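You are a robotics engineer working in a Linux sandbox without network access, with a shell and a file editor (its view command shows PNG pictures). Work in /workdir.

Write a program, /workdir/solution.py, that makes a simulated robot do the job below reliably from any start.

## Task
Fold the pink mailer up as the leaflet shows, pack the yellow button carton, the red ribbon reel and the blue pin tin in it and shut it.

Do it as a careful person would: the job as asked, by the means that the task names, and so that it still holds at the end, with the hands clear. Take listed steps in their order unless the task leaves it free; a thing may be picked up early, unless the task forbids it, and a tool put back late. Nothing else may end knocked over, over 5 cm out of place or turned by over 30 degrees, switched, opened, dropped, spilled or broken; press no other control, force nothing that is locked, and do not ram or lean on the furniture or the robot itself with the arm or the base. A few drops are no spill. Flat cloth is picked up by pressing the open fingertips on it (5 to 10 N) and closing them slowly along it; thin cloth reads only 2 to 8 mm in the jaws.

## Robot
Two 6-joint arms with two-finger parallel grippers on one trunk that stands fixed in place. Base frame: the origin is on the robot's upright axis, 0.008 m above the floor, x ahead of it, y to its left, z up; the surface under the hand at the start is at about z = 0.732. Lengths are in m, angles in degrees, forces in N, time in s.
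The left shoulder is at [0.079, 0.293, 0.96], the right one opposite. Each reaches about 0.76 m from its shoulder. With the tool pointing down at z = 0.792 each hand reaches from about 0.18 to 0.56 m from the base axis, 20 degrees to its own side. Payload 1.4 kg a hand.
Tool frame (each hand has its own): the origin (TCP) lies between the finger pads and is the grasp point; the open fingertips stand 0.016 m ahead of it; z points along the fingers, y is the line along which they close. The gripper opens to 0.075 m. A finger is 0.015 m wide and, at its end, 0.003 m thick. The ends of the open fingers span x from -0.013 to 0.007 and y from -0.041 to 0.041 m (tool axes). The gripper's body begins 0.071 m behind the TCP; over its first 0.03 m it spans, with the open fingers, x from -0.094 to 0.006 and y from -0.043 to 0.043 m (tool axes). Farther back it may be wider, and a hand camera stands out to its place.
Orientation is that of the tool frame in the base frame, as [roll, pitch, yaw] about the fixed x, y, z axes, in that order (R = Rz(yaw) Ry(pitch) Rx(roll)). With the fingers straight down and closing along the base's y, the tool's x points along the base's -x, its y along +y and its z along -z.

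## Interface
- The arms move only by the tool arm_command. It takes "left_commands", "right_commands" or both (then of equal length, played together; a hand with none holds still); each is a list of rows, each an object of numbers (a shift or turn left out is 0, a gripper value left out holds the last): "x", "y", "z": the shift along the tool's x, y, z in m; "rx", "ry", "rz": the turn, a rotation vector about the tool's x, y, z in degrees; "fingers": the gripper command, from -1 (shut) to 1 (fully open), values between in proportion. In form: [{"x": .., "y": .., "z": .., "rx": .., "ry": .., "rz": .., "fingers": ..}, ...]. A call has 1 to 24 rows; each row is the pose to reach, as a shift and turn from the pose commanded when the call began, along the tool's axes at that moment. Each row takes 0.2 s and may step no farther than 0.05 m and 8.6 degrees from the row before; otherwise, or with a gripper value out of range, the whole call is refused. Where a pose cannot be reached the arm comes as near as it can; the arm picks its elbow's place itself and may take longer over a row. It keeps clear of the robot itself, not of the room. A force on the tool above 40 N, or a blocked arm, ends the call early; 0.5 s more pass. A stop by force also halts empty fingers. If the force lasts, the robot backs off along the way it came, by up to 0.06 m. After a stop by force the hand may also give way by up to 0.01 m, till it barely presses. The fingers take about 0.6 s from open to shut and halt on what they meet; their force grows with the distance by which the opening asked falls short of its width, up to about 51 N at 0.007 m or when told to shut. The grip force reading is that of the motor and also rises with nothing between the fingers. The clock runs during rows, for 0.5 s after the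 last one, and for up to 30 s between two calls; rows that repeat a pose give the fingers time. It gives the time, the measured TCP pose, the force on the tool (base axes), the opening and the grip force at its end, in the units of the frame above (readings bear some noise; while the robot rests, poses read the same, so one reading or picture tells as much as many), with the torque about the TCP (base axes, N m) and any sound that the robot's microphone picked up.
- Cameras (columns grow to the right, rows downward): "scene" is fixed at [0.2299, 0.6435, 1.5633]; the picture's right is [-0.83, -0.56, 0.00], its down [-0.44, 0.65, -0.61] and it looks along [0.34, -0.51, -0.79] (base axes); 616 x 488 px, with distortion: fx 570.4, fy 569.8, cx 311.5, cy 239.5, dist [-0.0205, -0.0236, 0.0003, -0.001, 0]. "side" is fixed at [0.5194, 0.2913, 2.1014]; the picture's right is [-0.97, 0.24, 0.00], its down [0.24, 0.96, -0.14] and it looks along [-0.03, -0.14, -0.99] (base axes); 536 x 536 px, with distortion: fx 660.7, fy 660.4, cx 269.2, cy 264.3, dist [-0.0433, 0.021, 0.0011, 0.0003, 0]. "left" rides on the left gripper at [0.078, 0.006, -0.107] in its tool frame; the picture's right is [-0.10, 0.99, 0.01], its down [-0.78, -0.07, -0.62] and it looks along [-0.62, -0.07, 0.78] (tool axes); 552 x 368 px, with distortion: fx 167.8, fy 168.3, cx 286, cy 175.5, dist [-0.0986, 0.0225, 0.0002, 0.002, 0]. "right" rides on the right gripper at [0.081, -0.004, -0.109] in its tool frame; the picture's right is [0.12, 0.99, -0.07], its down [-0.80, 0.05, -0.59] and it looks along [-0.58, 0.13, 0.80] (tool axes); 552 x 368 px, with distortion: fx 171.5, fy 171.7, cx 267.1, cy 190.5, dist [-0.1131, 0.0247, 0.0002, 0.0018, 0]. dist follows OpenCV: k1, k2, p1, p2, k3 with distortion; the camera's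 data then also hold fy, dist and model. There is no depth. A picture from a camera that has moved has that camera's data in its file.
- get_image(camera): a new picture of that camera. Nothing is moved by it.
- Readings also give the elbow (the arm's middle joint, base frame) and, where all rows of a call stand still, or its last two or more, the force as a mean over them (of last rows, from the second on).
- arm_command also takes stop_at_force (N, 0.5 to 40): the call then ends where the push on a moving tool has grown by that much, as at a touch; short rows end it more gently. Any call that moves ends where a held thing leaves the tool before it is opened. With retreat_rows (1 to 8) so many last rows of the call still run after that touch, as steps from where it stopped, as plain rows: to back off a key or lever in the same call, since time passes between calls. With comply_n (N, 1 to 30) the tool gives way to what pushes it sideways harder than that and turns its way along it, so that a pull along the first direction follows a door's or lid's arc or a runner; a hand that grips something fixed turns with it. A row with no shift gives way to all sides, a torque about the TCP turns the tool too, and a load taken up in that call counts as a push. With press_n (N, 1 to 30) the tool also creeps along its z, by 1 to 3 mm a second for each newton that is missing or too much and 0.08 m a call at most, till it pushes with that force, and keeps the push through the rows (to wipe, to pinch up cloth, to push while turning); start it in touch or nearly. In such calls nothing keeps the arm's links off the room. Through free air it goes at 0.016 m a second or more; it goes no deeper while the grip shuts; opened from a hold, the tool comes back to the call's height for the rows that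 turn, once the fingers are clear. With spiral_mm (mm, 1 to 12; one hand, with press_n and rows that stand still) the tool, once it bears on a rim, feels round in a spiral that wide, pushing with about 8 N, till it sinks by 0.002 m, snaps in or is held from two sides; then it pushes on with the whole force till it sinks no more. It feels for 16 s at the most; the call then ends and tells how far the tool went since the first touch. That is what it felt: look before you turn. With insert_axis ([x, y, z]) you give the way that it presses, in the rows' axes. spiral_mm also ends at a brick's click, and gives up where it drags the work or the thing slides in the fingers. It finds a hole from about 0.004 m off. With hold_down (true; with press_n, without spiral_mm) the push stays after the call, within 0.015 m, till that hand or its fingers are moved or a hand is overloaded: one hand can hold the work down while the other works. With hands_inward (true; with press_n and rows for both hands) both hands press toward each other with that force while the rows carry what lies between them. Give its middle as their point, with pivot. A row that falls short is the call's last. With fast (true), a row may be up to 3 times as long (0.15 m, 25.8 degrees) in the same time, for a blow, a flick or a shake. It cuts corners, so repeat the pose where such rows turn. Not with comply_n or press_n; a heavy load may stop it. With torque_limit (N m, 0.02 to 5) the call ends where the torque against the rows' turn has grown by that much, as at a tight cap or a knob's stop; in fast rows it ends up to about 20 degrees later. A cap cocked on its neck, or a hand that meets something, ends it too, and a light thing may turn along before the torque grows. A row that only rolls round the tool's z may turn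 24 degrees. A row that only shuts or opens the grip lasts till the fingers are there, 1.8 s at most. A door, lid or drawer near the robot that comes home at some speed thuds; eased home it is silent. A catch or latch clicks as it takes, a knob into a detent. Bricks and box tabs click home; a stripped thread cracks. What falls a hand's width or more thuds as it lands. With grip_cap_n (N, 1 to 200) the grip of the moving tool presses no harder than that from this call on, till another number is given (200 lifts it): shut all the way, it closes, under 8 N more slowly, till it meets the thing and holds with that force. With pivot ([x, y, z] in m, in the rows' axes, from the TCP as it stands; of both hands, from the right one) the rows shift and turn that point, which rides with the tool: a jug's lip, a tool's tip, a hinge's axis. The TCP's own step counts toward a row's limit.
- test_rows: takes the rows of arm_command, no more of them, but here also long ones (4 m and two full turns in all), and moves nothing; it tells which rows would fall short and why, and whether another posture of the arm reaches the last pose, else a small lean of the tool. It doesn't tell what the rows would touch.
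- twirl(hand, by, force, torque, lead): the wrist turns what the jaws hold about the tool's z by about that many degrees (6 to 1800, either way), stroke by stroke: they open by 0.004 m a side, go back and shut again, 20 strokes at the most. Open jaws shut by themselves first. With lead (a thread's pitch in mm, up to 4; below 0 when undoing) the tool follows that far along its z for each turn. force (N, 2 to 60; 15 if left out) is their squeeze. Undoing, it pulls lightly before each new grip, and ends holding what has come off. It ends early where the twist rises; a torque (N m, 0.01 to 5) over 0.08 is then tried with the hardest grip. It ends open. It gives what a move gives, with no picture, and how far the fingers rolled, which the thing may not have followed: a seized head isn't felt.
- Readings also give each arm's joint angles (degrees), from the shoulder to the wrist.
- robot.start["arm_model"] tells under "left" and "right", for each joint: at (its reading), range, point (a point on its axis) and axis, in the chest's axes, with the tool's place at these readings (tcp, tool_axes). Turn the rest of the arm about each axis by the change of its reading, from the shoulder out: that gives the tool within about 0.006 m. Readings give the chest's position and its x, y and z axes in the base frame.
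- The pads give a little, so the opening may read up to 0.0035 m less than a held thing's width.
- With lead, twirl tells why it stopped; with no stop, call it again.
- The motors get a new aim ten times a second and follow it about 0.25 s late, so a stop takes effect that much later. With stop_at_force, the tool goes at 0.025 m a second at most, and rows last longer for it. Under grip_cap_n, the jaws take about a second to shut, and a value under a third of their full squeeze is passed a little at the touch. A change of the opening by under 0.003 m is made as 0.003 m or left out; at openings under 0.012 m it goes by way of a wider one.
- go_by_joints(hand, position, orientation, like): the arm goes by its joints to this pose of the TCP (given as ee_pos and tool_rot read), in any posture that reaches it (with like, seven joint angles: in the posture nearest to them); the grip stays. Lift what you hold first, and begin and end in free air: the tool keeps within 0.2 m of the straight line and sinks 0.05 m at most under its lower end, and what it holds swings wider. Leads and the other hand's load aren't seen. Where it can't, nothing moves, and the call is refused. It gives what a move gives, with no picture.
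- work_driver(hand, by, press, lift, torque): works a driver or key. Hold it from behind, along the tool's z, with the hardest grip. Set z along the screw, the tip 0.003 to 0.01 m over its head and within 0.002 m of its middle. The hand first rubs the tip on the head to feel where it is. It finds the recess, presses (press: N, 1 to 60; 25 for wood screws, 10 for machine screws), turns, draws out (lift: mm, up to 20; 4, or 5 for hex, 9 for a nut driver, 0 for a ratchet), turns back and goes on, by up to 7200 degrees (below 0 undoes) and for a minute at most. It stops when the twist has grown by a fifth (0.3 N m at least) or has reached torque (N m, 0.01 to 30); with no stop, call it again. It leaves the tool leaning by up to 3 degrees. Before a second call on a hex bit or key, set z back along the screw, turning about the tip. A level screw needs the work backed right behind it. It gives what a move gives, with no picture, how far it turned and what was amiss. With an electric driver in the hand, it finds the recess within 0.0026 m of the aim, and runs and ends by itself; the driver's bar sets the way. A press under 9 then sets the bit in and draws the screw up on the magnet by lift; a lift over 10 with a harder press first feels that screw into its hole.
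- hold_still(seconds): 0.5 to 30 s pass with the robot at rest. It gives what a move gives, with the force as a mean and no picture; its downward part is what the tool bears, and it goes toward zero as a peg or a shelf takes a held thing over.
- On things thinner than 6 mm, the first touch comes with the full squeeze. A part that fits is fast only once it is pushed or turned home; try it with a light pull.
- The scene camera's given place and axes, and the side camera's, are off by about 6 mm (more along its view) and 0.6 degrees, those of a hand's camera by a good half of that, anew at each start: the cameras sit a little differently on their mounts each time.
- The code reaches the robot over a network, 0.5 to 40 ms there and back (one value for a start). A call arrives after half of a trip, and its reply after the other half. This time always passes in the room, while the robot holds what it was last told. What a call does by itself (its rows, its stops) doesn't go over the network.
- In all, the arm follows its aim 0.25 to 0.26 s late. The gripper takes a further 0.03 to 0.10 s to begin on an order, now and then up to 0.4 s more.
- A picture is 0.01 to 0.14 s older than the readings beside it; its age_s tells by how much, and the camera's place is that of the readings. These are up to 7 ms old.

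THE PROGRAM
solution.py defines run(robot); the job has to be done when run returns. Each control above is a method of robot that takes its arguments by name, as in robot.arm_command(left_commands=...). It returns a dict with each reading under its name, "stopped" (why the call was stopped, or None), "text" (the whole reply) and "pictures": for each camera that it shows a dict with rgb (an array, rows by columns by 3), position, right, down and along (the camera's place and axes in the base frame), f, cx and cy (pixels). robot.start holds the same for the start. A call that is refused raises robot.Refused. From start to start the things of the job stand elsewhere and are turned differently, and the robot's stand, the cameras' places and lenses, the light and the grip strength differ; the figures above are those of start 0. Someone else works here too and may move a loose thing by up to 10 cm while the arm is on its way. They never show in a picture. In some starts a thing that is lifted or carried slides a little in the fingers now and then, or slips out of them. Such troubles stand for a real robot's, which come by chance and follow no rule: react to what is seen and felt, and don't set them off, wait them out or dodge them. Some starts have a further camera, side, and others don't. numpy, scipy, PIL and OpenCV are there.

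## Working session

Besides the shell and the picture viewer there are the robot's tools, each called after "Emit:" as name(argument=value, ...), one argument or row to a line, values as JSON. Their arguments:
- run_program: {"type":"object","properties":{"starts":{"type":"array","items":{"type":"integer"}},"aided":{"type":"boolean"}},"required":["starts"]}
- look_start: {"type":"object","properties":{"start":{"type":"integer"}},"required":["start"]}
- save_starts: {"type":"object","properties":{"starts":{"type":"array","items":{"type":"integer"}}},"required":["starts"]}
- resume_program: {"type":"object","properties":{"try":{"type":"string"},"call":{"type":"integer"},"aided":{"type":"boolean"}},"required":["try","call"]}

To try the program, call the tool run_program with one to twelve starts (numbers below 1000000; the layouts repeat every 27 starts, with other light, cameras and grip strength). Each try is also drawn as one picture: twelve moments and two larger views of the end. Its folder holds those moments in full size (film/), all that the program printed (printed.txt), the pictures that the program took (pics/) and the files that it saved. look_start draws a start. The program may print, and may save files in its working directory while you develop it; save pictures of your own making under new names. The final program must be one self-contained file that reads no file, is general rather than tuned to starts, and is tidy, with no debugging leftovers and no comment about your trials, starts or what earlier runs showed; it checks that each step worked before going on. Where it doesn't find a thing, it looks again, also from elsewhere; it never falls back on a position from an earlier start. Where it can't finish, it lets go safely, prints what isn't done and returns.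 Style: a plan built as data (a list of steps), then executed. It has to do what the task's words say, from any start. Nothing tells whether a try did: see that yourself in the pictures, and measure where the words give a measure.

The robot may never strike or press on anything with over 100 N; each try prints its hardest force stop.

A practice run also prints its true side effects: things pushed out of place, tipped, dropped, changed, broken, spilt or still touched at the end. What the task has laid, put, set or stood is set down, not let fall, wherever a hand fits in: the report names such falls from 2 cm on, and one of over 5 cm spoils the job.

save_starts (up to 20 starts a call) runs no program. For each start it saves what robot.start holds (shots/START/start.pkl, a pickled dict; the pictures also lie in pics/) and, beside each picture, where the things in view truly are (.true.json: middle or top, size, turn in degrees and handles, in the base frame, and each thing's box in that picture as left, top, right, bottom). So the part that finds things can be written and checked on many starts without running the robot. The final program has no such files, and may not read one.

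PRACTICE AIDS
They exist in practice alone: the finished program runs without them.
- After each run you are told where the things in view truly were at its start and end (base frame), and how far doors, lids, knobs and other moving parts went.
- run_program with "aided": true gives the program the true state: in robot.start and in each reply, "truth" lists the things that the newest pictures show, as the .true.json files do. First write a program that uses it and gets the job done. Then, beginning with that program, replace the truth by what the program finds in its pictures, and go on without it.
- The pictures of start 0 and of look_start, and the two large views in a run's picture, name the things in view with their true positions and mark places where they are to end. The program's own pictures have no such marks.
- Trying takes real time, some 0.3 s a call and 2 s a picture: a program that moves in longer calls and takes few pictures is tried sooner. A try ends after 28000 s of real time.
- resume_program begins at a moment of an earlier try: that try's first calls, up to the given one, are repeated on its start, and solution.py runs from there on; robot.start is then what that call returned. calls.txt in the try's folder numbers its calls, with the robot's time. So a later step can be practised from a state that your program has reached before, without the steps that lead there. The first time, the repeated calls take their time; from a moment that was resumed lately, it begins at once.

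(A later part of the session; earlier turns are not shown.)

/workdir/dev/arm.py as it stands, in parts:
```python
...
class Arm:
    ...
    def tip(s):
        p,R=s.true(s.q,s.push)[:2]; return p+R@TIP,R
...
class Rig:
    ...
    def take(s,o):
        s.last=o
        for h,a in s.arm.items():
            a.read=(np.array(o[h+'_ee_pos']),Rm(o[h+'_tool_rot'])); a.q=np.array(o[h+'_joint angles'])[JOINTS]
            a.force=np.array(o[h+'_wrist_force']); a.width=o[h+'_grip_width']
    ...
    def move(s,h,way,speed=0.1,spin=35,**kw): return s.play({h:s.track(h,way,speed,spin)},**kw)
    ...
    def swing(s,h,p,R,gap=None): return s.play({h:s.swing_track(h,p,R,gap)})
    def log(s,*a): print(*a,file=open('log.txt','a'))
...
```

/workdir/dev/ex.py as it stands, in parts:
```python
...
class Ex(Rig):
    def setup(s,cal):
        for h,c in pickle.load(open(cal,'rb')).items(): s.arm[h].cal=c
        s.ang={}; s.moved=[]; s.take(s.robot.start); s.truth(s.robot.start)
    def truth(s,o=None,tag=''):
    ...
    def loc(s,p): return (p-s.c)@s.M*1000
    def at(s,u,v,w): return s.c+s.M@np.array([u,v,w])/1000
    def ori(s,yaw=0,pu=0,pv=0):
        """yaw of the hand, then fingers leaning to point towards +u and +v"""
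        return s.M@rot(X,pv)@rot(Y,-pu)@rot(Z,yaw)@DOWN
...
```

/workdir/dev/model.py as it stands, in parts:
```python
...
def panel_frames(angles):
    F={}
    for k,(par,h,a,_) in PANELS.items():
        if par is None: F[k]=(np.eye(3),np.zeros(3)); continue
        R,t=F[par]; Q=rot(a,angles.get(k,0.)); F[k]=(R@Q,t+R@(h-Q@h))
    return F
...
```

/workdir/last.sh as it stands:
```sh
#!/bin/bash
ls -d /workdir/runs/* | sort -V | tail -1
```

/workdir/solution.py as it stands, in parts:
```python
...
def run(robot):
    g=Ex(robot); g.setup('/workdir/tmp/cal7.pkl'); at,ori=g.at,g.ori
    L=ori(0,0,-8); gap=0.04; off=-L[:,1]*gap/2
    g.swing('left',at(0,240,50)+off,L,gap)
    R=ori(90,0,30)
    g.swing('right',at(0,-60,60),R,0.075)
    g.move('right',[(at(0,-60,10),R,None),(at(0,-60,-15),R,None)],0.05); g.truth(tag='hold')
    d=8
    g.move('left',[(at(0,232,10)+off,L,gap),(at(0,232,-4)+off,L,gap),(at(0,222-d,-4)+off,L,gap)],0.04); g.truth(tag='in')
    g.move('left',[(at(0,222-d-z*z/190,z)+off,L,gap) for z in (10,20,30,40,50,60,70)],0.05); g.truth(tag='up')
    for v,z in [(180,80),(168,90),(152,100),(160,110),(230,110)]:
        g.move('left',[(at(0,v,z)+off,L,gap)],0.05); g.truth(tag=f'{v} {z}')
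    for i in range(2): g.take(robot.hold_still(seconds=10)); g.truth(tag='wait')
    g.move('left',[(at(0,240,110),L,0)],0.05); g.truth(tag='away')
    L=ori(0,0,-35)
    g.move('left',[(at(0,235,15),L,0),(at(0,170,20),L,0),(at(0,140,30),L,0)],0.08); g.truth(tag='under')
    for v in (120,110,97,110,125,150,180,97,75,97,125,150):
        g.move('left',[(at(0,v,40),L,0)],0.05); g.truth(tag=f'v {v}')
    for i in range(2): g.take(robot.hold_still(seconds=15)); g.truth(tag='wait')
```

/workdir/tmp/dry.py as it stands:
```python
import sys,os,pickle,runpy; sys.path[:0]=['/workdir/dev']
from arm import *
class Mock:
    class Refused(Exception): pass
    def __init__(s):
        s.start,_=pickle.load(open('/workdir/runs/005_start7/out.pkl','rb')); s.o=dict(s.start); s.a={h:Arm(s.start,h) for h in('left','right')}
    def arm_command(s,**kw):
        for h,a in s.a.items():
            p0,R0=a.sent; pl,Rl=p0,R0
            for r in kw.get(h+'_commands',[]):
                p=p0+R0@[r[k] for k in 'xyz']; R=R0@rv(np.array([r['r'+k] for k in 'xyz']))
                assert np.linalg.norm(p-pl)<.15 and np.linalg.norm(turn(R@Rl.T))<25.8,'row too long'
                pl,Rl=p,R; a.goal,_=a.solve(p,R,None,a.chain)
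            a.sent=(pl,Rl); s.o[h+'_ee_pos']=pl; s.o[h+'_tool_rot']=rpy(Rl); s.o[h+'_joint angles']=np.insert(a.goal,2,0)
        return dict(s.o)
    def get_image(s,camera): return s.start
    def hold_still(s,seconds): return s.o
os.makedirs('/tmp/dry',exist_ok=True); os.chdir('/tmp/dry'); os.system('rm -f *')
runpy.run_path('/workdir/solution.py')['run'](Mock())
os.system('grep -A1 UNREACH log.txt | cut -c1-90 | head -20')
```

```bash
cd /workdir; d=$(./last.sh); cat $d/log.txt
```

```text
 @0.0 c 348,94,741 11,0  |
hold @7.4 c 348,94,741 11,0  | r 0,-59,3 e0,1,18 F0,-4,11
in @10.2 c 348,94,741 11,0  | l -2,203,-0 e-2,9,1 F-4,5,5
up @13.5 c 348,94,741 11,0  | l -0,168,71 e-0,-0,-2 F-0,1,-2
180 80 @14.4 c 348,94,741 11,0  | l -1,162,80 e-1,2,-3 F0,1,-2
168 90 @15.3 c 348,94,741 11,0  | l -0,148,91 e-0,-0,-1 F-0,1,-1
152 100 @16.3 c 348,94,741 11,0  | l 0,132,102 e0,-0,-1 F-1,0,-2
160 110 @17.2 c 348,95,741 11,0  | l 0,139,112 e1,-0,-1 F-0,-0,-2
230 110 @19.3 c 348,95,741 11,0  | l -4,211,111 e-4,0,-2 F4,-0,-0
wait @29.8 c 348,95,741 11,0  | l -3,210,111 e-3,-0,-1 F3,-1,-1
wait @40.4 c 348,95,741 11,0  | l -3,210,112 e-3,-0,-1 F3,-1,-1
away @41.5 c 348,95,741 11,0  | l -3,240,109 e-3,-0,-1 F1,-1,1
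under @44.6 c 348,95,741 11,0  | l -4,139,28 e-4,-1,-2 F2,0,-2
v 120 @45.7 c 348,95,741 11,0  | l -6,121,37 e-6,1,-3 F3,0,-2
v 110 @46.5 c 348,95,741 11,0  | l -5,111,38 e-5,1,-2 F3,0,-2
v 97 @47.4 c 348,95,741 11,0  | l -6,97,37 e-6,0,-3 F2,1,-1
v 110 @48.3 c 348,95,741 11,0  | l -5,112,36 e-5,2,-4 F1,-1,-0
v 125 @49.3 c 348,95,741 11,0  | l -1,126,38 e-1,1,-2 F-2,-1,-0
v 150 @50.4 c 348,95,741 11,0  | l 0,149,40 e0,-1,-0 F-3,-2,1
v 180 @51.5 c 348,95,741 11,0  | l 1,179,41 e1,-1,1 F-2,-0,1
v 97 @53.8 c 348,95,741 11,0  | l -5,98,36 e-5,1,-4 F2,1,-1
v 75 @55.1 c 348,95,741 11,0  | l 1,75,39 e1,0,-1 F-1,1,2
v 97 @56.2 c 348,95,741 11,0  | l -4,100,37 e-4,3,-3 F2,0,-2
v 125 @57.3 c 348,95,741 11,0  | l -1,125,39 e-1,0,-1 F-1,-0,-1
v 150 @58.5 c 348,95,741 11,0  | l 2,150,42 e2,-0,2 F-2,-1,1
wait @74.0 c 348,96,741 11,0  | l 1,149,42 e1,-0,2 F-2,-1,1
wait @89.5 c 348,96,741 11,0  | l 1,149,42 e1,-0,2 F-2,-0,0
```

```bash
cd /workdir; python3 - <<'E'
s=open('solution.py').read()
s=s.replace("(at(0,232,-4)+off,L,gap),(at(0,222-d,-4)+off,L,gap)],0.04); g.truth(tag='in')","(at(0,232,-5)+off,L,gap),(at(0,206,-5)+off,L,gap)],0.04); g.truth(tag='in')\n    g.move('left',[(at(0,210,5)+off,L,gap)],0.01); g.truth(tag='rise')")
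open('solution.py','w').write(s)
E
```

```text
(no output)
```

Emit:
run_program(
  starts=[7],
  aided=true,
)

```text
start 7: the program ran to its end; ended at 91 s after 29 calls; force stops 0; side effects: notions mailer is still touched; picture: runs/014_start7/film.png
truly, at the start (base frame, m): pink mailer middle [0.348, 0.094, 0.741], turned -79.0 degrees; yellow button carton middle [0.457, -0.227, 0.757], turned 136.0 degrees; pink mailer inside top [0.352, 0.095, 0.742], turned -79.0 degrees; red ribbon reel middle [0.307, -0.225, 0.758], turned 7.0 degrees; blue pin tin middle [0.376, -0.238, 0.756], turned 52.0 degrees; pink mailer front wall middle [0.259, 0.077, 0.741], turned to 0.0 degrees (shut 90.0, open 0.0); pink mailer right front ear middle [0.283, -0.037, 0.741], turned to -0.0 degrees (shut 90.0, open 0.0); notions board middle [0.373, -0.232, 0.744], turned -87.0 degrees; pink mailer right outer wall middle [0.372, -0.028, 0.741], turned to -0.0 degrees (shut 90.0, open 0.0); pink mailer right wall top middle [0.379, -0.063, 0.741], turned to 0.0 degrees (shut 90.0, open 0.0); pink mailer right inner wall middle [0.385, -0.096, 0.741], turned to 0.0 degrees (shut 90.0, open 0.0); pink mailer left front ear middle [0.237, 0.191, 0.741], turned to -0.0 degrees (shut 90.0, open 0.0); pink mailer back wall middle [0.437, 0.112, 0.741], turned to -0.0 degrees (shut 90.0, open 0.0); pink mailer left outer wall middle [0.323, 0.217, 0.741], turned to -0.0 degrees (shut 90.0, open 0.0); pink mailer right back ear middle [0.458, -0.002, 0.741], turned to 0.0 degrees (shut 90.0, open 0.0); pink mailer left wall top middle [0.316, 0.251, 0.741], turned to 0.0 degrees (shut 90.0, open 0.0)
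truly, at the end (base frame, m): pink mailer middle [0.348, 0.096, 0.741], turned -79.0 degrees; yellow button carton middle [0.457, -0.227, 0.757], turned 136.0 degrees; pink mailer inside top [0.352, 0.096, 0.742], turned -79.0 degrees; red ribbon reel middle [0.307, -0.225, 0.758], turned 7.0 degrees; blue pin tin middle [0.376, -0.238, 0.756], turned 52.0 degrees; pink mailer left wall top middle [0.317, 0.253, 0.741], turned to -0.2 degrees (shut 90.0, open 0.0); pink mailer right outer wall middle [0.372, -0.027, 0.741], turned to 0.0 degrees (shut 90.0, open 0.0); pink mailer left inner wall middle [0.31, 0.286, 0.741], turned to -0.2 degrees (shut 90.0, open 0.0); pink mailer left outer wall middle [0.324, 0.218, 0.741], turned to 0.2 degrees (shut 90.0, open 0.0); pink mailer right wall top middle [0.379, -0.061, 0.741], turned to -0.0 degrees (shut 90.0, open 0.0); pink mailer right back ear middle [0.458, -0.001, 0.741], turned to 0.0 degrees (shut 90.0, open 0.0); pink mailer right front ear middle [0.283, -0.036, 0.741], turned to 0.0 degrees (shut 90.0, open 0.0); pink mailer left back ear middle [0.413, 0.227, 0.741], turned to 0.0 degrees (shut 90.0, open 0.0); pink mailer back wall middle [0.437, 0.113, 0.741], turned to -0.0 degrees (shut 90.0, open 0.0); pink mailer front wall middle [0.259, 0.078, 0.741], turned to 0.0 degrees (shut 90.0, open 0.0); pink mailer left front ear middle [0.238, 0.192, 0.741], turned to 0.0 degrees (shut 90.0, open 0.0)
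truly, parts that move: pink mailer front wall turns from 90 (shut) to 0 (open) degrees: 0 at the start, 0 to 0 on the way, 0 at the end; pink mailer right front ear turns from 90 (shut) to 0 (open) degrees: -0 at the start, -0 to -0 on the way, 0 at the end; pink mailer right outer wall turns from 90 (shut) to 0 (open) degrees: -0 at the start, -0 to 0.1 on the way, 0 at the end; pink mailer right wall top turns from 90 (shut) to 0 (open) degrees: 0 at the start, 0 to 0 on the way, -0 at the end; pink mailer right inner wall turns from 90 (shut) to 0 (open) degrees: 0 at the start, 0 to 0 on the way, -0 at the end; pink mailer left front ear turns from 90 (shut) to 0 (open) degrees: -0 at the start, -0 to -0 on the way, 0 at the end; pink mailer back wall turns from 90 (shut) to 0 (open) degrees: -0 at the start, -0 to -0 on the way, -0 at the end; pink mailer left outer wall turns from 90 (shut) to 0 (open) degrees: -0 at the start, -0 to 2.3 on the way, 0.2 at the end
```

```bash
cd /workdir; d=$(./last.sh); cat $d/log.txt
```

```text
 @0.0 c 348,94,741 11,0  |
hold @7.2 c 348,94,741 11,0  | r 1,-59,3 e1,1,18 F0,-4,10
in @10.1 c 348,94,741 11,0  | l -1,200,-1 e-1,14,1 F-3,6,6
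rise @11.9 c 348,94,741 11,0 outerL=2 | l -2,200,6 e-2,10,-2 F-1,2,-2
up @15.0 c 348,94,741 11,0  | l -1,169,71 e-1,0,-2 F-0,0,-2
180 80 @15.9 c 348,94,741 11,0  | l 0,160,82 e0,0,-1 F0,1,-2
168 90 @16.9 c 348,94,741 11,0  | l -0,148,92 e-0,-0,-1 F0,1,-2
152 100 @17.8 c 348,94,741 11,0  | l 1,133,102 e1,0,-1 F0,1,-1
160 110 @18.7 c 348,95,741 11,0  | l 0,139,112 e0,0,-1 F0,-1,-2
230 110 @20.8 c 348,95,741 11,0  | l -3,210,112 e-3,-1,-1 F4,-1,-1
wait @31.3 c 348,95,741 11,0  | l -3,210,112 e-3,-1,-1 F3,-1,-0
wait @41.9 c 348,95,741 11,0  | l -3,210,112 e-3,-1,-1 F2,-1,1
away @43.0 c 348,95,741 11,0  | l -6,239,109 e-6,-1,-1 F-0,-0,1
under @46.1 c 348,95,741 11,0  | l -2,141,27 e-2,1,-3 F2,0,-1
v 120 @47.2 c 348,95,741 11,0  | l -4,120,37 e-4,0,-3 F2,1,-1
v 110 @48.0 c 348,95,741 11,0  | l -5,110,37 e-5,0,-3 F2,1,-2
v 97 @48.9 c 348,95,741 11,0  | l -6,98,37 e-6,1,-3 F2,1,-1
v 110 @49.8 c 348,95,741 11,0  | l -6,112,36 e-6,2,-4 F1,-1,-1
v 125 @50.7 c 348,95,741 11,0  | l -1,126,38 e-1,1,-2 F-3,-2,-1
v 150 @51.9 c 348,95,741 11,0  | l 1,150,40 e1,0,0 F-2,-0,0
v 180 @53.0 c 348,95,741 11,0  | l 0,181,40 e0,1,-0 F-3,-0,1
v 97 @55.3 c 348,95,741 11,0  | l -6,98,38 e-6,1,-2 F3,1,-1
v 75 @56.5 c 348,95,741 11,0  | l 2,75,41 e2,-0,1 F-2,1,2
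v 97 @57.7 c 348,95,741 11,0  | l -3,98,38 e-3,1,-2 F2,-0,-1
v 125 @58.8 c 348,95,741 11,0  | l -1,126,40 e-1,1,-0 F-1,-1,-1
v 150 @59.9 c 348,95,741 11,0  | l 2,149,41 e2,-1,1 F-3,-1,1
wait @75.4 c 348,96,741 11,0  | l 2,149,41 e2,-0,1 F-2,-1,1
wait @91.0 c 348,96,741 11,0  | l 2,149,41 e2,-0,1 F-2,-1,1
```

```bash
cd /workdir; cat > solution.py <<'E'
import sys; sys.path[:0]=['/workdir/dev']
from ex import *
def run(robot):
    g=Ex(robot); g.setup('/workdir/tmp/cal7.pkl'); at,ori=g.at,g.ori
    L=ori(0,0,-8); gap=0.04; off=-L[:,1]*gap/2
    g.swing('left',at(0,240,50)+off,L,gap)
    R=ori(90,0,30)
    g.swing('right',at(0,-60,60),R,0.075)
    g.move('right',[(at(0,-60,10),R,None),(at(0,-60,-15),R,None)],0.05); g.truth(tag='hold')
    def end():
        g.truth(tag=None); R,t=panel_frames(g.ang)['innerL']; return (1000*(R@[0,.2227,0]+t))[1:]
    def lift(lean,d,top,step=8,speed=.04):
        L=ori(0,0,-lean); off=-L[:,1]*gap/2
        g.move('left',[(at(0,234,15)+off,L,gap)])
        g.move('left',[(at(0,232,-6)+off,L,gap),(at(0,206,-6)+off,L,gap)],0.04)
        out=[]
        for z in range(step,top+1,step):
            g.move('left',[(at(0,222-d-z*z/190,z)+off,L,gap)],speed); e=end(); f=g.loc(g.arm['left'].tip()[0]-off)[1:]
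            out.append('%.1f/%.1f'%tuple(f-e))
            if e[1]<z-8: g.log(lean,d,'lost',z,*out); return False
        g.log(lean,d,'ok',*out); return True
    for lean in (0,8,16,24):
        for d in (8,13,18):
            lift(lean,d,40); g.move('left',[(at(0,240,40)+off,L,gap)])
    g.truth(tag='after')
    for d in (12,8,16,10,14):
        if lift(8,d,72): break
        g.move('left',[(at(0,240,70)+off,L,gap)])
    for v,z in [(176,80),(165,90),(150,100),(160,115),(230,115)]:
        g.move('left',[(at(0,v,z)+off,L,gap)],0.03); g.truth(tag=f'{v} {z}')
    for i in range(2): g.take(robot.hold_still(seconds=10)); g.truth(tag='wait')
    g.move('left',[(at(0,240,110),L,0)],0.05)
E
python3 tmp/dry.py
```

```text
(no output)
```

Emit:
run_program(
  starts=[7],
  aided=true,
)

```text
start 7: the program ran to its end; ended at 162 s after 120 calls; force stops 0; side effects: notions mailer is still touched; picture: runs/015_start7/film.png
truly, at the start (base frame, m): pink mailer middle [0.348, 0.094, 0.741], turned -79.0 degrees; yellow button carton middle [0.457, -0.227, 0.757], turned 136.0 degrees; pink mailer inside top [0.352, 0.095, 0.742], turned -79.0 degrees; red ribbon reel middle [0.307, -0.225, 0.758], turned 7.0 degrees; blue pin tin middle [0.376, -0.238, 0.756], turned 52.0 degrees; pink mailer front wall middle [0.259, 0.077, 0.741], turned to 0.0 degrees (shut 90.0, open 0.0); pink mailer right front ear middle [0.283, -0.037, 0.741], turned to -0.0 degrees (shut 90.0, open 0.0); notions board middle [0.373, -0.232, 0.744], turned -87.0 degrees; pink mailer right outer wall middle [0.372, -0.028, 0.741], turned to -0.0 degrees (shut 90.0, open 0.0); pink mailer right wall top middle [0.379, -0.063, 0.741], turned to 0.0 degrees (shut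 90.0, open 0.0); pink mailer right inner wall middle [0.385, -0.096, 0.741], turned to 0.0 degrees (shut 90.0, open 0.0); pink mailer left front ear middle [0.237, 0.191, 0.741], turned to -0.0 degrees (shut 90.0, open 0.0); pink mailer back wall middle [0.437, 0.112, 0.741], turned to -0.0 degrees (shut 90.0, open 0.0); pink mailer left outer wall middle [0.323, 0.217, 0.741], turned to -0.0 degrees (shut 90.0, open 0.0); pink mailer right back ear middle [0.458, -0.002, 0.741], turned to 0.0 degrees (shut 90.0, open 0.0); pink mailer left wall top middle [0.316, 0.251, 0.741], turned to 0.0 degrees (shut 90.0, open 0.0)
truly, at the end (base frame, m): pink mailer middle [0.348, 0.099, 0.741], turned -79.0 degrees; yellow button carton middle [0.457, -0.227, 0.757], turned 136.0 degrees; pink mailer inside top [0.352, 0.099, 0.742], turned -79.0 degrees; red ribbon reel middle [0.307, -0.225, 0.758], turned 7.0 degrees; blue pin tin middle [0.376, -0.238, 0.756], turned 52.0 degrees; pink mailer right outer wall middle [0.372, -0.024, 0.741], turned to 0.0 degrees (shut 90.0, open 0.0); pink mailer right wall top middle [0.378, -0.058, 0.741], turned to -0.0 degrees (shut 90.0, open 0.0); pink mailer right back ear middle [0.458, 0.001, 0.741], turned to 0.0 degrees (shut 90.0, open 0.0); pink mailer right front ear middle [0.283, -0.032, 0.741], turned to 0.0 degrees (shut 90.0, open 0.0); pink mailer back wall middle [0.437, 0.116, 0.741], turned to -0.0 degrees (shut 90.0, open 0.0); pink mailer front wall middle [0.26, 0.082, 0.741], turned to 0.0 degrees (shut 90.0, open 0.0); pink mailer right inner wall middle [0.385, -0.092, 0.741], turned to -0.0 degrees (shut 90.0, open 0.0); pink mailer left inner wall middle [0.311, 0.289, 0.741], turned to 0.1 degrees (shut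 90.0, open 0.0); pink mailer left wall top middle [0.318, 0.256, 0.741], turned to -0.1 degrees (shut 90.0, open 0.0); pink mailer left outer wall middle [0.324, 0.221, 0.741], turned to 0.2 degrees (shut 90.0, open 0.0); pink mailer right lid wing middle [0.545, 0.029, 0.741], turned to 0.0 degrees (shut 90.0, open 0.0)
truly, parts that move: pink mailer front wall turns from 90 (shut) to 0 (open) degrees: 0 at the start, 0 to 0 on the way, 0 at the end; pink mailer right front ear turns from 90 (shut) to 0 (open) degrees: -0 at the start, -0 to -0 on the way, 0 at the end; pink mailer right outer wall turns from 90 (shut) to 0 (open) degrees: -0 at the start, -0 to -0 on the way, 0 at the end; pink mailer right wall top turns from 90 (shut) to 0 (open) degrees: 0 at the start, 0 to 0 on the way, -0 at the end; pink mailer right inner wall turns from 90 (shut) to 0 (open) degrees: 0 at the start, 0 to 0 on the way, -0 at the end; pink mailer left front ear turns from 90 (shut) to 0 (open) degrees: -0 at the start, -0 to -0 on the way, 0 at the end; pink mailer back wall turns from 90 (shut) to 0 (open) degrees: -0 at the start, -0 to -0 on the way, -0 at the end; pink mailer left outer wall turns from 90 (shut) to 0 (open) degrees: -0 at the start, -0 to 10.2 on the way, 0.2 at the end
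```

```bash
cd /workdir; d=$(./last.sh); cat $d/log.txt; tail -1 $d/calls.txt
```

```text
 @0.0 c 348,94,741 11,0  |
hold @7.4 c 348,94,741 11,0  | r 0,-59,3 e0,1,18 F0,-4,11
0 8 lost 16 -1.3/6.2 -2.7/14.9
0 13 lost 8 -6.8/7.5
0 18 lost 8 -15.2/6.6
8 8 ok -2.3/-3.0 -2.7/-2.6 -2.1/-2.5 -2.4/-2.5 -2.6/-1.9
8 13 ok -4.2/-3.4 -3.9/-3.1 -3.1/-2.9 -3.3/-2.7 -3.4/-2.6
8 18 ok -3.0/-3.5 -3.3/-3.3 -3.4/-3.2 -3.4/-3.4 -3.3/-3.0
16 8 lost 24 -2.2/-2.0 -2.8/-1.8 -11.1/20.7
16 13 ok -4.4/-4.2 -3.9/-4.0 -3.5/-3.5 -3.6/-3.5 -3.5/-3.6
16 18 ok -3.5/-3.4 -3.7/-2.7 -3.7/-3.0 -3.9/-2.7 -3.8/-2.3
24 8 ok -2.6/-3.4 -3.0/-3.3 -2.9/-2.8 -2.5/-2.8 -2.9/-3.1
24 13 ok -3.5/-2.7 -3.4/-2.4 -3.4/-1.9 -3.7/-1.9 -3.4/-1.8
24 18 lost 32 -4.2/-2.8 -4.2/-2.8 -4.5/-2.2 -21.1/29.3
after @96.9 c 348,98,741 11,0  | l -1,219,41 e-1,-2,-1 F0,-0,-2
8 12 lost 8 -5.3/5.8
8 8 lost 8 -1.9/4.9
8 16 lost 48 -3.4/-2.7 -3.6/-2.9 -3.5/-2.6 -4.3/-2.6 -4.3/-2.4 -21.8/44.0
8 10 lost 16 -4.2/4.2 -5.0/10.6
8 14 lost 16 -5.8/5.0 -6.7/12.5
176 80 @132.7 c 348,99,741 11,0  | l -1,160,81 e-0,4,-2 F-3,1,0
165 90 @133.8 c 348,99,741 11,0  | l -0,150,89 e-0,5,-3 F-0,0,-2
150 100 @135.1 c 348,99,741 11,0  | l 0,134,100 e0,4,-3 F-0,1,-2
160 115 @136.5 c 348,99,741 11,0  | l -1,145,115 e-1,5,-3 F0,0,-2
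230 115 @139.4 c 348,99,741 11,0  | l -2,212,115 e-2,2,-3 F2,-1,-1
wait @149.9 c 348,99,741 11,0  | l -2,212,115 e-2,2,-3 F3,-0,0
wait @160.4 c 348,99,741 11,0  | l -2,212,115 e-2,2,-3 F3,-1,-0
120 161.8 s arm_command
```

```bash
cd /workdir && ls -la . dev tmp | head -100 && cat dev/arm.py
```

```text
.:
total 40
drwxr-xr-x  8 agent agent 4096 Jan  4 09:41 .
drwxr-xr-x 22 root  root  4096 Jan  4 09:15 ..
drwxr-xr-x  3 agent agent 4096 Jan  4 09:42 dev
-rwxr-xr-x  1 agent agent   54 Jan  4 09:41 last.sh
drwxr-xr-x  2 agent agent 4096 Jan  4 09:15 pics
drwxr-xr-x 16 agent agent 4096 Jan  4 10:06 runs
drwxr-xr-x 29 agent agent 4096 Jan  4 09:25 shots
-rw-r--r--  1 agent agent 1586 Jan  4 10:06 solution.py
drwxr-xr-x  3 agent agent 4096 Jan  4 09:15 start0
drwxr-xr-x  2 agent agent 4096 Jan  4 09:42 tmp

dev:
total 32
drwxr-xr-x 3 agent agent 4096 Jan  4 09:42 .
drwxr-xr-x 8 agent agent 4096 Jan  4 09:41 ..
drwxr-xr-x 2 agent agent 4096 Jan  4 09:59 __pycache__
-rw-r--r-- 1 agent agent 6379 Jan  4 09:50 arm.py
-rw-r--r-- 1 agent agent 2392 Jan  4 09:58 ex.py
-rw-r--r-- 1 agent agent 1637 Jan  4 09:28 kin.py
-rw-r--r-- 1 agent agent 3669 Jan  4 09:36 model.py

tmp:
total 55608
drwxr-xr-x 2 agent agent     4096 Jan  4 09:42 .
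drwxr-xr-x 8 agent agent     4096 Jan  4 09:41 ..
-rw-r--r-- 1 agent agent   711203 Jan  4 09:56 a.png
-rw-r--r-- 1 agent agent  1167296 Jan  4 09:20 b.png
-rw-r--r-- 1 agent agent 51713318 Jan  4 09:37 cal.pkl
-rw-r--r-- 1 agent agent      891 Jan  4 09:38 cal7.pkl
-rw-r--r-- 1 agent agent     2029 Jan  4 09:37 calfit.py
-rw-r--r-- 1 agent agent     2691 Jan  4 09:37 calfit2.py
-rw-r--r-- 1 agent agent     2778 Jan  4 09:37 calfit3.py
-rw-r--r-- 1 agent agent     1121 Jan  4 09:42 dry.py
-rw-r--r-- 1 agent agent     3335 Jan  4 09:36 flatfit.py
-rw-r--r-- 1 agent agent      654 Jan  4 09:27 lib.py
-rw-r--r-- 1 agent agent      850 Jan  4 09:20 mont.py
-rw-r--r-- 1 agent agent      742 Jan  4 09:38 offcal.py
-rw-r--r-- 1 agent agent   781930 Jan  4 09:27 ortho1.png
-rw-r--r-- 1 agent agent   812700 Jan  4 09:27 ortho5.png
-rw-r--r-- 1 agent agent   774752 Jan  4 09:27 ortho7.png
-rw-r--r-- 1 agent agent   924531 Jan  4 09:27 ortho8.png
import numpy as np, cv2
from scipy.spatial.transform import Rotation as Rot
from kin import rot, Rm, rpy
from model import *
X,Y,Z=np.eye(3)
JOINTS=[0,1,3,4,5,6]
TIP=np.array([0,0,0.016])
FRICTION=np.array([0.5,1.1,1.0,1.0,1.15,0.75])
LAG=np.array([0,0,0,0.8,0.6,0.6])
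def rv(w): 
    n=np.linalg.norm(w); return rot(w,n) if n>1e-9 else np.eye(3)
def turn(R): return Rot.from_matrix(R).as_rotvec(degrees=True)
# offsets 0:6, play 6:12, shift 12:15, tilt 15:18, links 18:23, lateral 23:25, warp 25:34, sag 34:37, mount 37:43
PRIOR=np.r_[[0]*6,-.2,-.06,-.05,-.08,-.16,-.05,0,0,0,0,-.7,0,[0]*5,0,0,[0]*9,0,0,0,[0]*6].astype(float)
SPREAD=np.r_[1,1,1,3,3,3,[.05]*6,10,10,10,.5,.5,1,6,2,2,2,2,2,2,[1]*9,.1,.1,.3,3,3,4,.4,.4,.4].astype(float)
class Arm:
    def __init__(s,start,side):
        m=start['arm_model'][side]; s.side=side
        C=np.array(start['chest axes']).T; c=np.array(start['chest position'])
        s.at=np.array(m['at'])[JOINTS]; s.rng=np.array(m['range'])[JOINTS]
        s.pt=np.array(m['point'])[JOINTS]@C.T+c; s.ax=np.array(m['axis'])[JOINTS]@C.T
        s.ax/=np.linalg.norm(s.ax,axis=1)[:,None]
        s.K=np.array([np.cross(np.eye(3),a) for a in s.ax]); s.K2=s.K@s.K
        s.tcp=C@m['tcp']+c; s.R0=Rm(start[side+'_tool_rot'])
        s.cal=PRIOR.copy(); s.cal[15:18]=0
        s.sent=(np.array(start[side+'_ee_pos']),s.R0); s.goal=s.at.copy(); s.push=np.zeros(6); s.bias=np.zeros(6); s.q=s.at.copy(); s.gap=0.075
    def chain(s,q):
        t=np.radians(q-s.at)[:,None,None]; Q=np.eye(3)+np.sin(t)*s.K+(1-np.cos(t))*s.K2
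        R=np.eye(3);t=np.zeros(3);pts=np.empty((6,3));axs=np.empty((6,3))
        for i in range(6):
            pts[i]=R@s.pt[i]+t; axs[i]=R@s.ax[i]; R=R@Q[i]; t=pts[i]-R@s.pt[i]
        return R@s.tcp+t,R@s.R0,pts,axs
    def true(s,q,drive=0,cal=None):
        c=s.cal if cal is None else cal
        p,R,pts,axs=s.chain(q+c[:6]+c[6:12]*drive)
        d=np.diff(pts,axis=0); d/=np.linalg.norm(d,axis=1)[:,None]
        p=p+1e-3*(c[18:23]@d+c[23:25]@axs[[1,4]]+10*(p-[.38,.1,.82])@c[25:34].reshape(3,3))
        T=rv(c[15:18]); mid=np.array([.38,.1,.82])
        return T@(p-mid)+mid+1e-3*c[12:15],T@R,pts,axs
    def solve(s,p,R,q=None,fk=None,n=30):
        q=np.array(s.goal if q is None else q,float); fk=fk or s.true
        for _ in range(n):
            pp,RR,pts,axs=fk(q)
            e=np.r_[p-pp,0.2*np.radians(turn(R@RR.T))]
            if e@e<1e-8: break
            J=np.r_[np.cross(axs,pp-pts).T,0.2*axs.T]
            d=np.degrees(np.linalg.solve(J.T@J+1e-4*np.eye(6),J.T@e)); d*=min(1,25/np.abs(d).max())
            q=np.clip(q+d,s.rng[:,0]+2,s.rng[:,1]-2)
        return q,np.linalg.norm(e)
    def tip(s):
        p,R=s.true(s.q,s.push)[:2]; return p+R@TIP,R
    def aim(s):
        p,R=s.true(s.goal)[:2]; return p+R@TIP,R
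class Rig:
    def __init__(s,robot):
        s.robot=robot; s.arm={h:Arm(robot.start,h) for h in('left','right')}; s.last=robot.start
    def take(s,o):
        s.last=o
        for h,a in s.arm.items():
            a.read=(np.array(o[h+'_ee_pos']),Rm(o[h+'_tool_rot'])); a.q=np.array(o[h+'_joint angles'])[JOINTS]
            a.force=np.array(o[h+'_wrist_force']); a.width=o[h+'_grip_width']
    def play(s,tracks,**kw):
        """tracks: hand -> list of (joint angles, gap)"""
        n=max(map(len,tracks.values()))
        for k in range(0,n,24):
            cmds={}
            for h,tr in tracks.items():
                a=s.arm[h]; p0,R0=a.sent; rows=[]
                for i in range(k,min(n,k+24)):
                    q,gap=tr[min(i,len(tr)-1)]; dq=q-a.goal
                    a.push=np.clip(a.push+dq/0.15,-1,1); a.goal=q; a.gap=gap
                    nxt=tr[i+1][0]-q if i+1<min(len(tr),k+24) else 0*q
                    p,R=a.chain(np.clip(q+a.bias+a.push*(FRICTION-a.cal[6:12])+LAG*nxt,a.rng[:,0]+.2,a.rng[:,1]-.2))[:2]; a.sent=(p,R)
                    rows.append(dict(zip(('x','y','z','rx','ry','rz','fingers'),np.r_[R0.T@(p-p0),turn(R0.T@R),np.clip(gap/0.0375-1,-1,1)].tolist())))
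                cmds[h+'_commands']=rows
            o=s.robot.arm_command(**cmds,fast=True,**kw); s.take(o)
            extra={k:v for k,v in o.items() if k not in s.robot.start and 'allow a turn' not in k and 'mean force' not in k and k!='stops so far'}
            if extra: s.log('EXTRA',extra)
            if o['stopped']:
                s.log('STOPPED',o['stopped'])
                for h in tracks:
                    a=s.arm[h]; a.sent=a.read; a.goal=a.q.copy(); a.push*=0; a.bias*=0
                return False
        return True
    def track(s,h,way,speed=0.1,spin=35):
        """way: list of (tip, R, gap)"""
        a=s.arm[h]; p0,R0=a.aim(); g0=a.gap; q=a.goal; tr=[]
        for p,R,g in way:
            R=R0 if R is None else R; g=g0 if g is None else g; w=turn(R@R0.T)
            n=int(max(np.linalg.norm(p-p0)/speed,np.linalg.norm(w)/spin,abs(g-g0)/0.1)/0.2+0.999) or 1
            for t in np.arange(1,n+1)/n:
                Rt=rv(w*t)@R0; q,e=a.solve(p0+t*(p-p0)-Rt@TIP,Rt,q)
                if e>0.002: s.log('UNREACHABLE',h,round(e,4),q.round())
                tr.append((q,g0+t*(g-g0)))
            p0,R0,g0=p,R,g
        return tr
    def move(s,h,way,speed=0.1,spin=35,**kw): return s.play({h:s.track(h,way,speed,spin)},**kw)
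    def swing_track(s,h,p,R,gap=None):
        a=s.arm[h]; best=min((a.solve(p-R@TIP,R,np.r_[a.at[:5],r],n=50) for r in (0,-90,90)),key=lambda r:r[1]); q,e=best
        if e>0.002: s.log('UNREACHABLE swing',h,round(e,4),q.round())
        n=int(np.max(np.abs(q-a.goal)/[6,6,6,7,7,9]))+2; g=a.gap if gap is None else gap
        return [(a.goal+(q-a.goal)*t,a.gap+(g-a.gap)*t) for t in (1-np.cos(np.pi*np.arange(1,n+1)/n))/2]
    def swing(s,h,p,R,gap=None): return s.play({h:s.swing_track(h,p,R,gap)})
    def log(s,*a): print(*a,file=open('log.txt','a'))
def calibrate(a,obs):
    """obs: (q, drive, camera R and p in the tool, seen R, seen p, weight)"""
    def res(c):
        r=[(c-PRIOR)/SPREAD]
        for q,drive,Rc,pc,Rs,ps,W in obs:
            p,R=a.true(q,drive,c)[:2]
            r.append(W@np.r_[np.radians(turn(R@rv(c[40:43])@Rc@Rs.T)),p+R@(pc+1e-3*c[37:40])-ps])
        return np.concatenate(r)
    c=a.cal.copy()
    for _ in range(3):
        r=res(c); J=np.stack([(res(c+1e-3*e)-r)/1e-3 for e in np.eye(len(c))],1); c-=np.linalg.lstsq(J,r,rcond=None)[0]
    a.cal=c; return np.sqrt(np.mean(res(c)**2))
```

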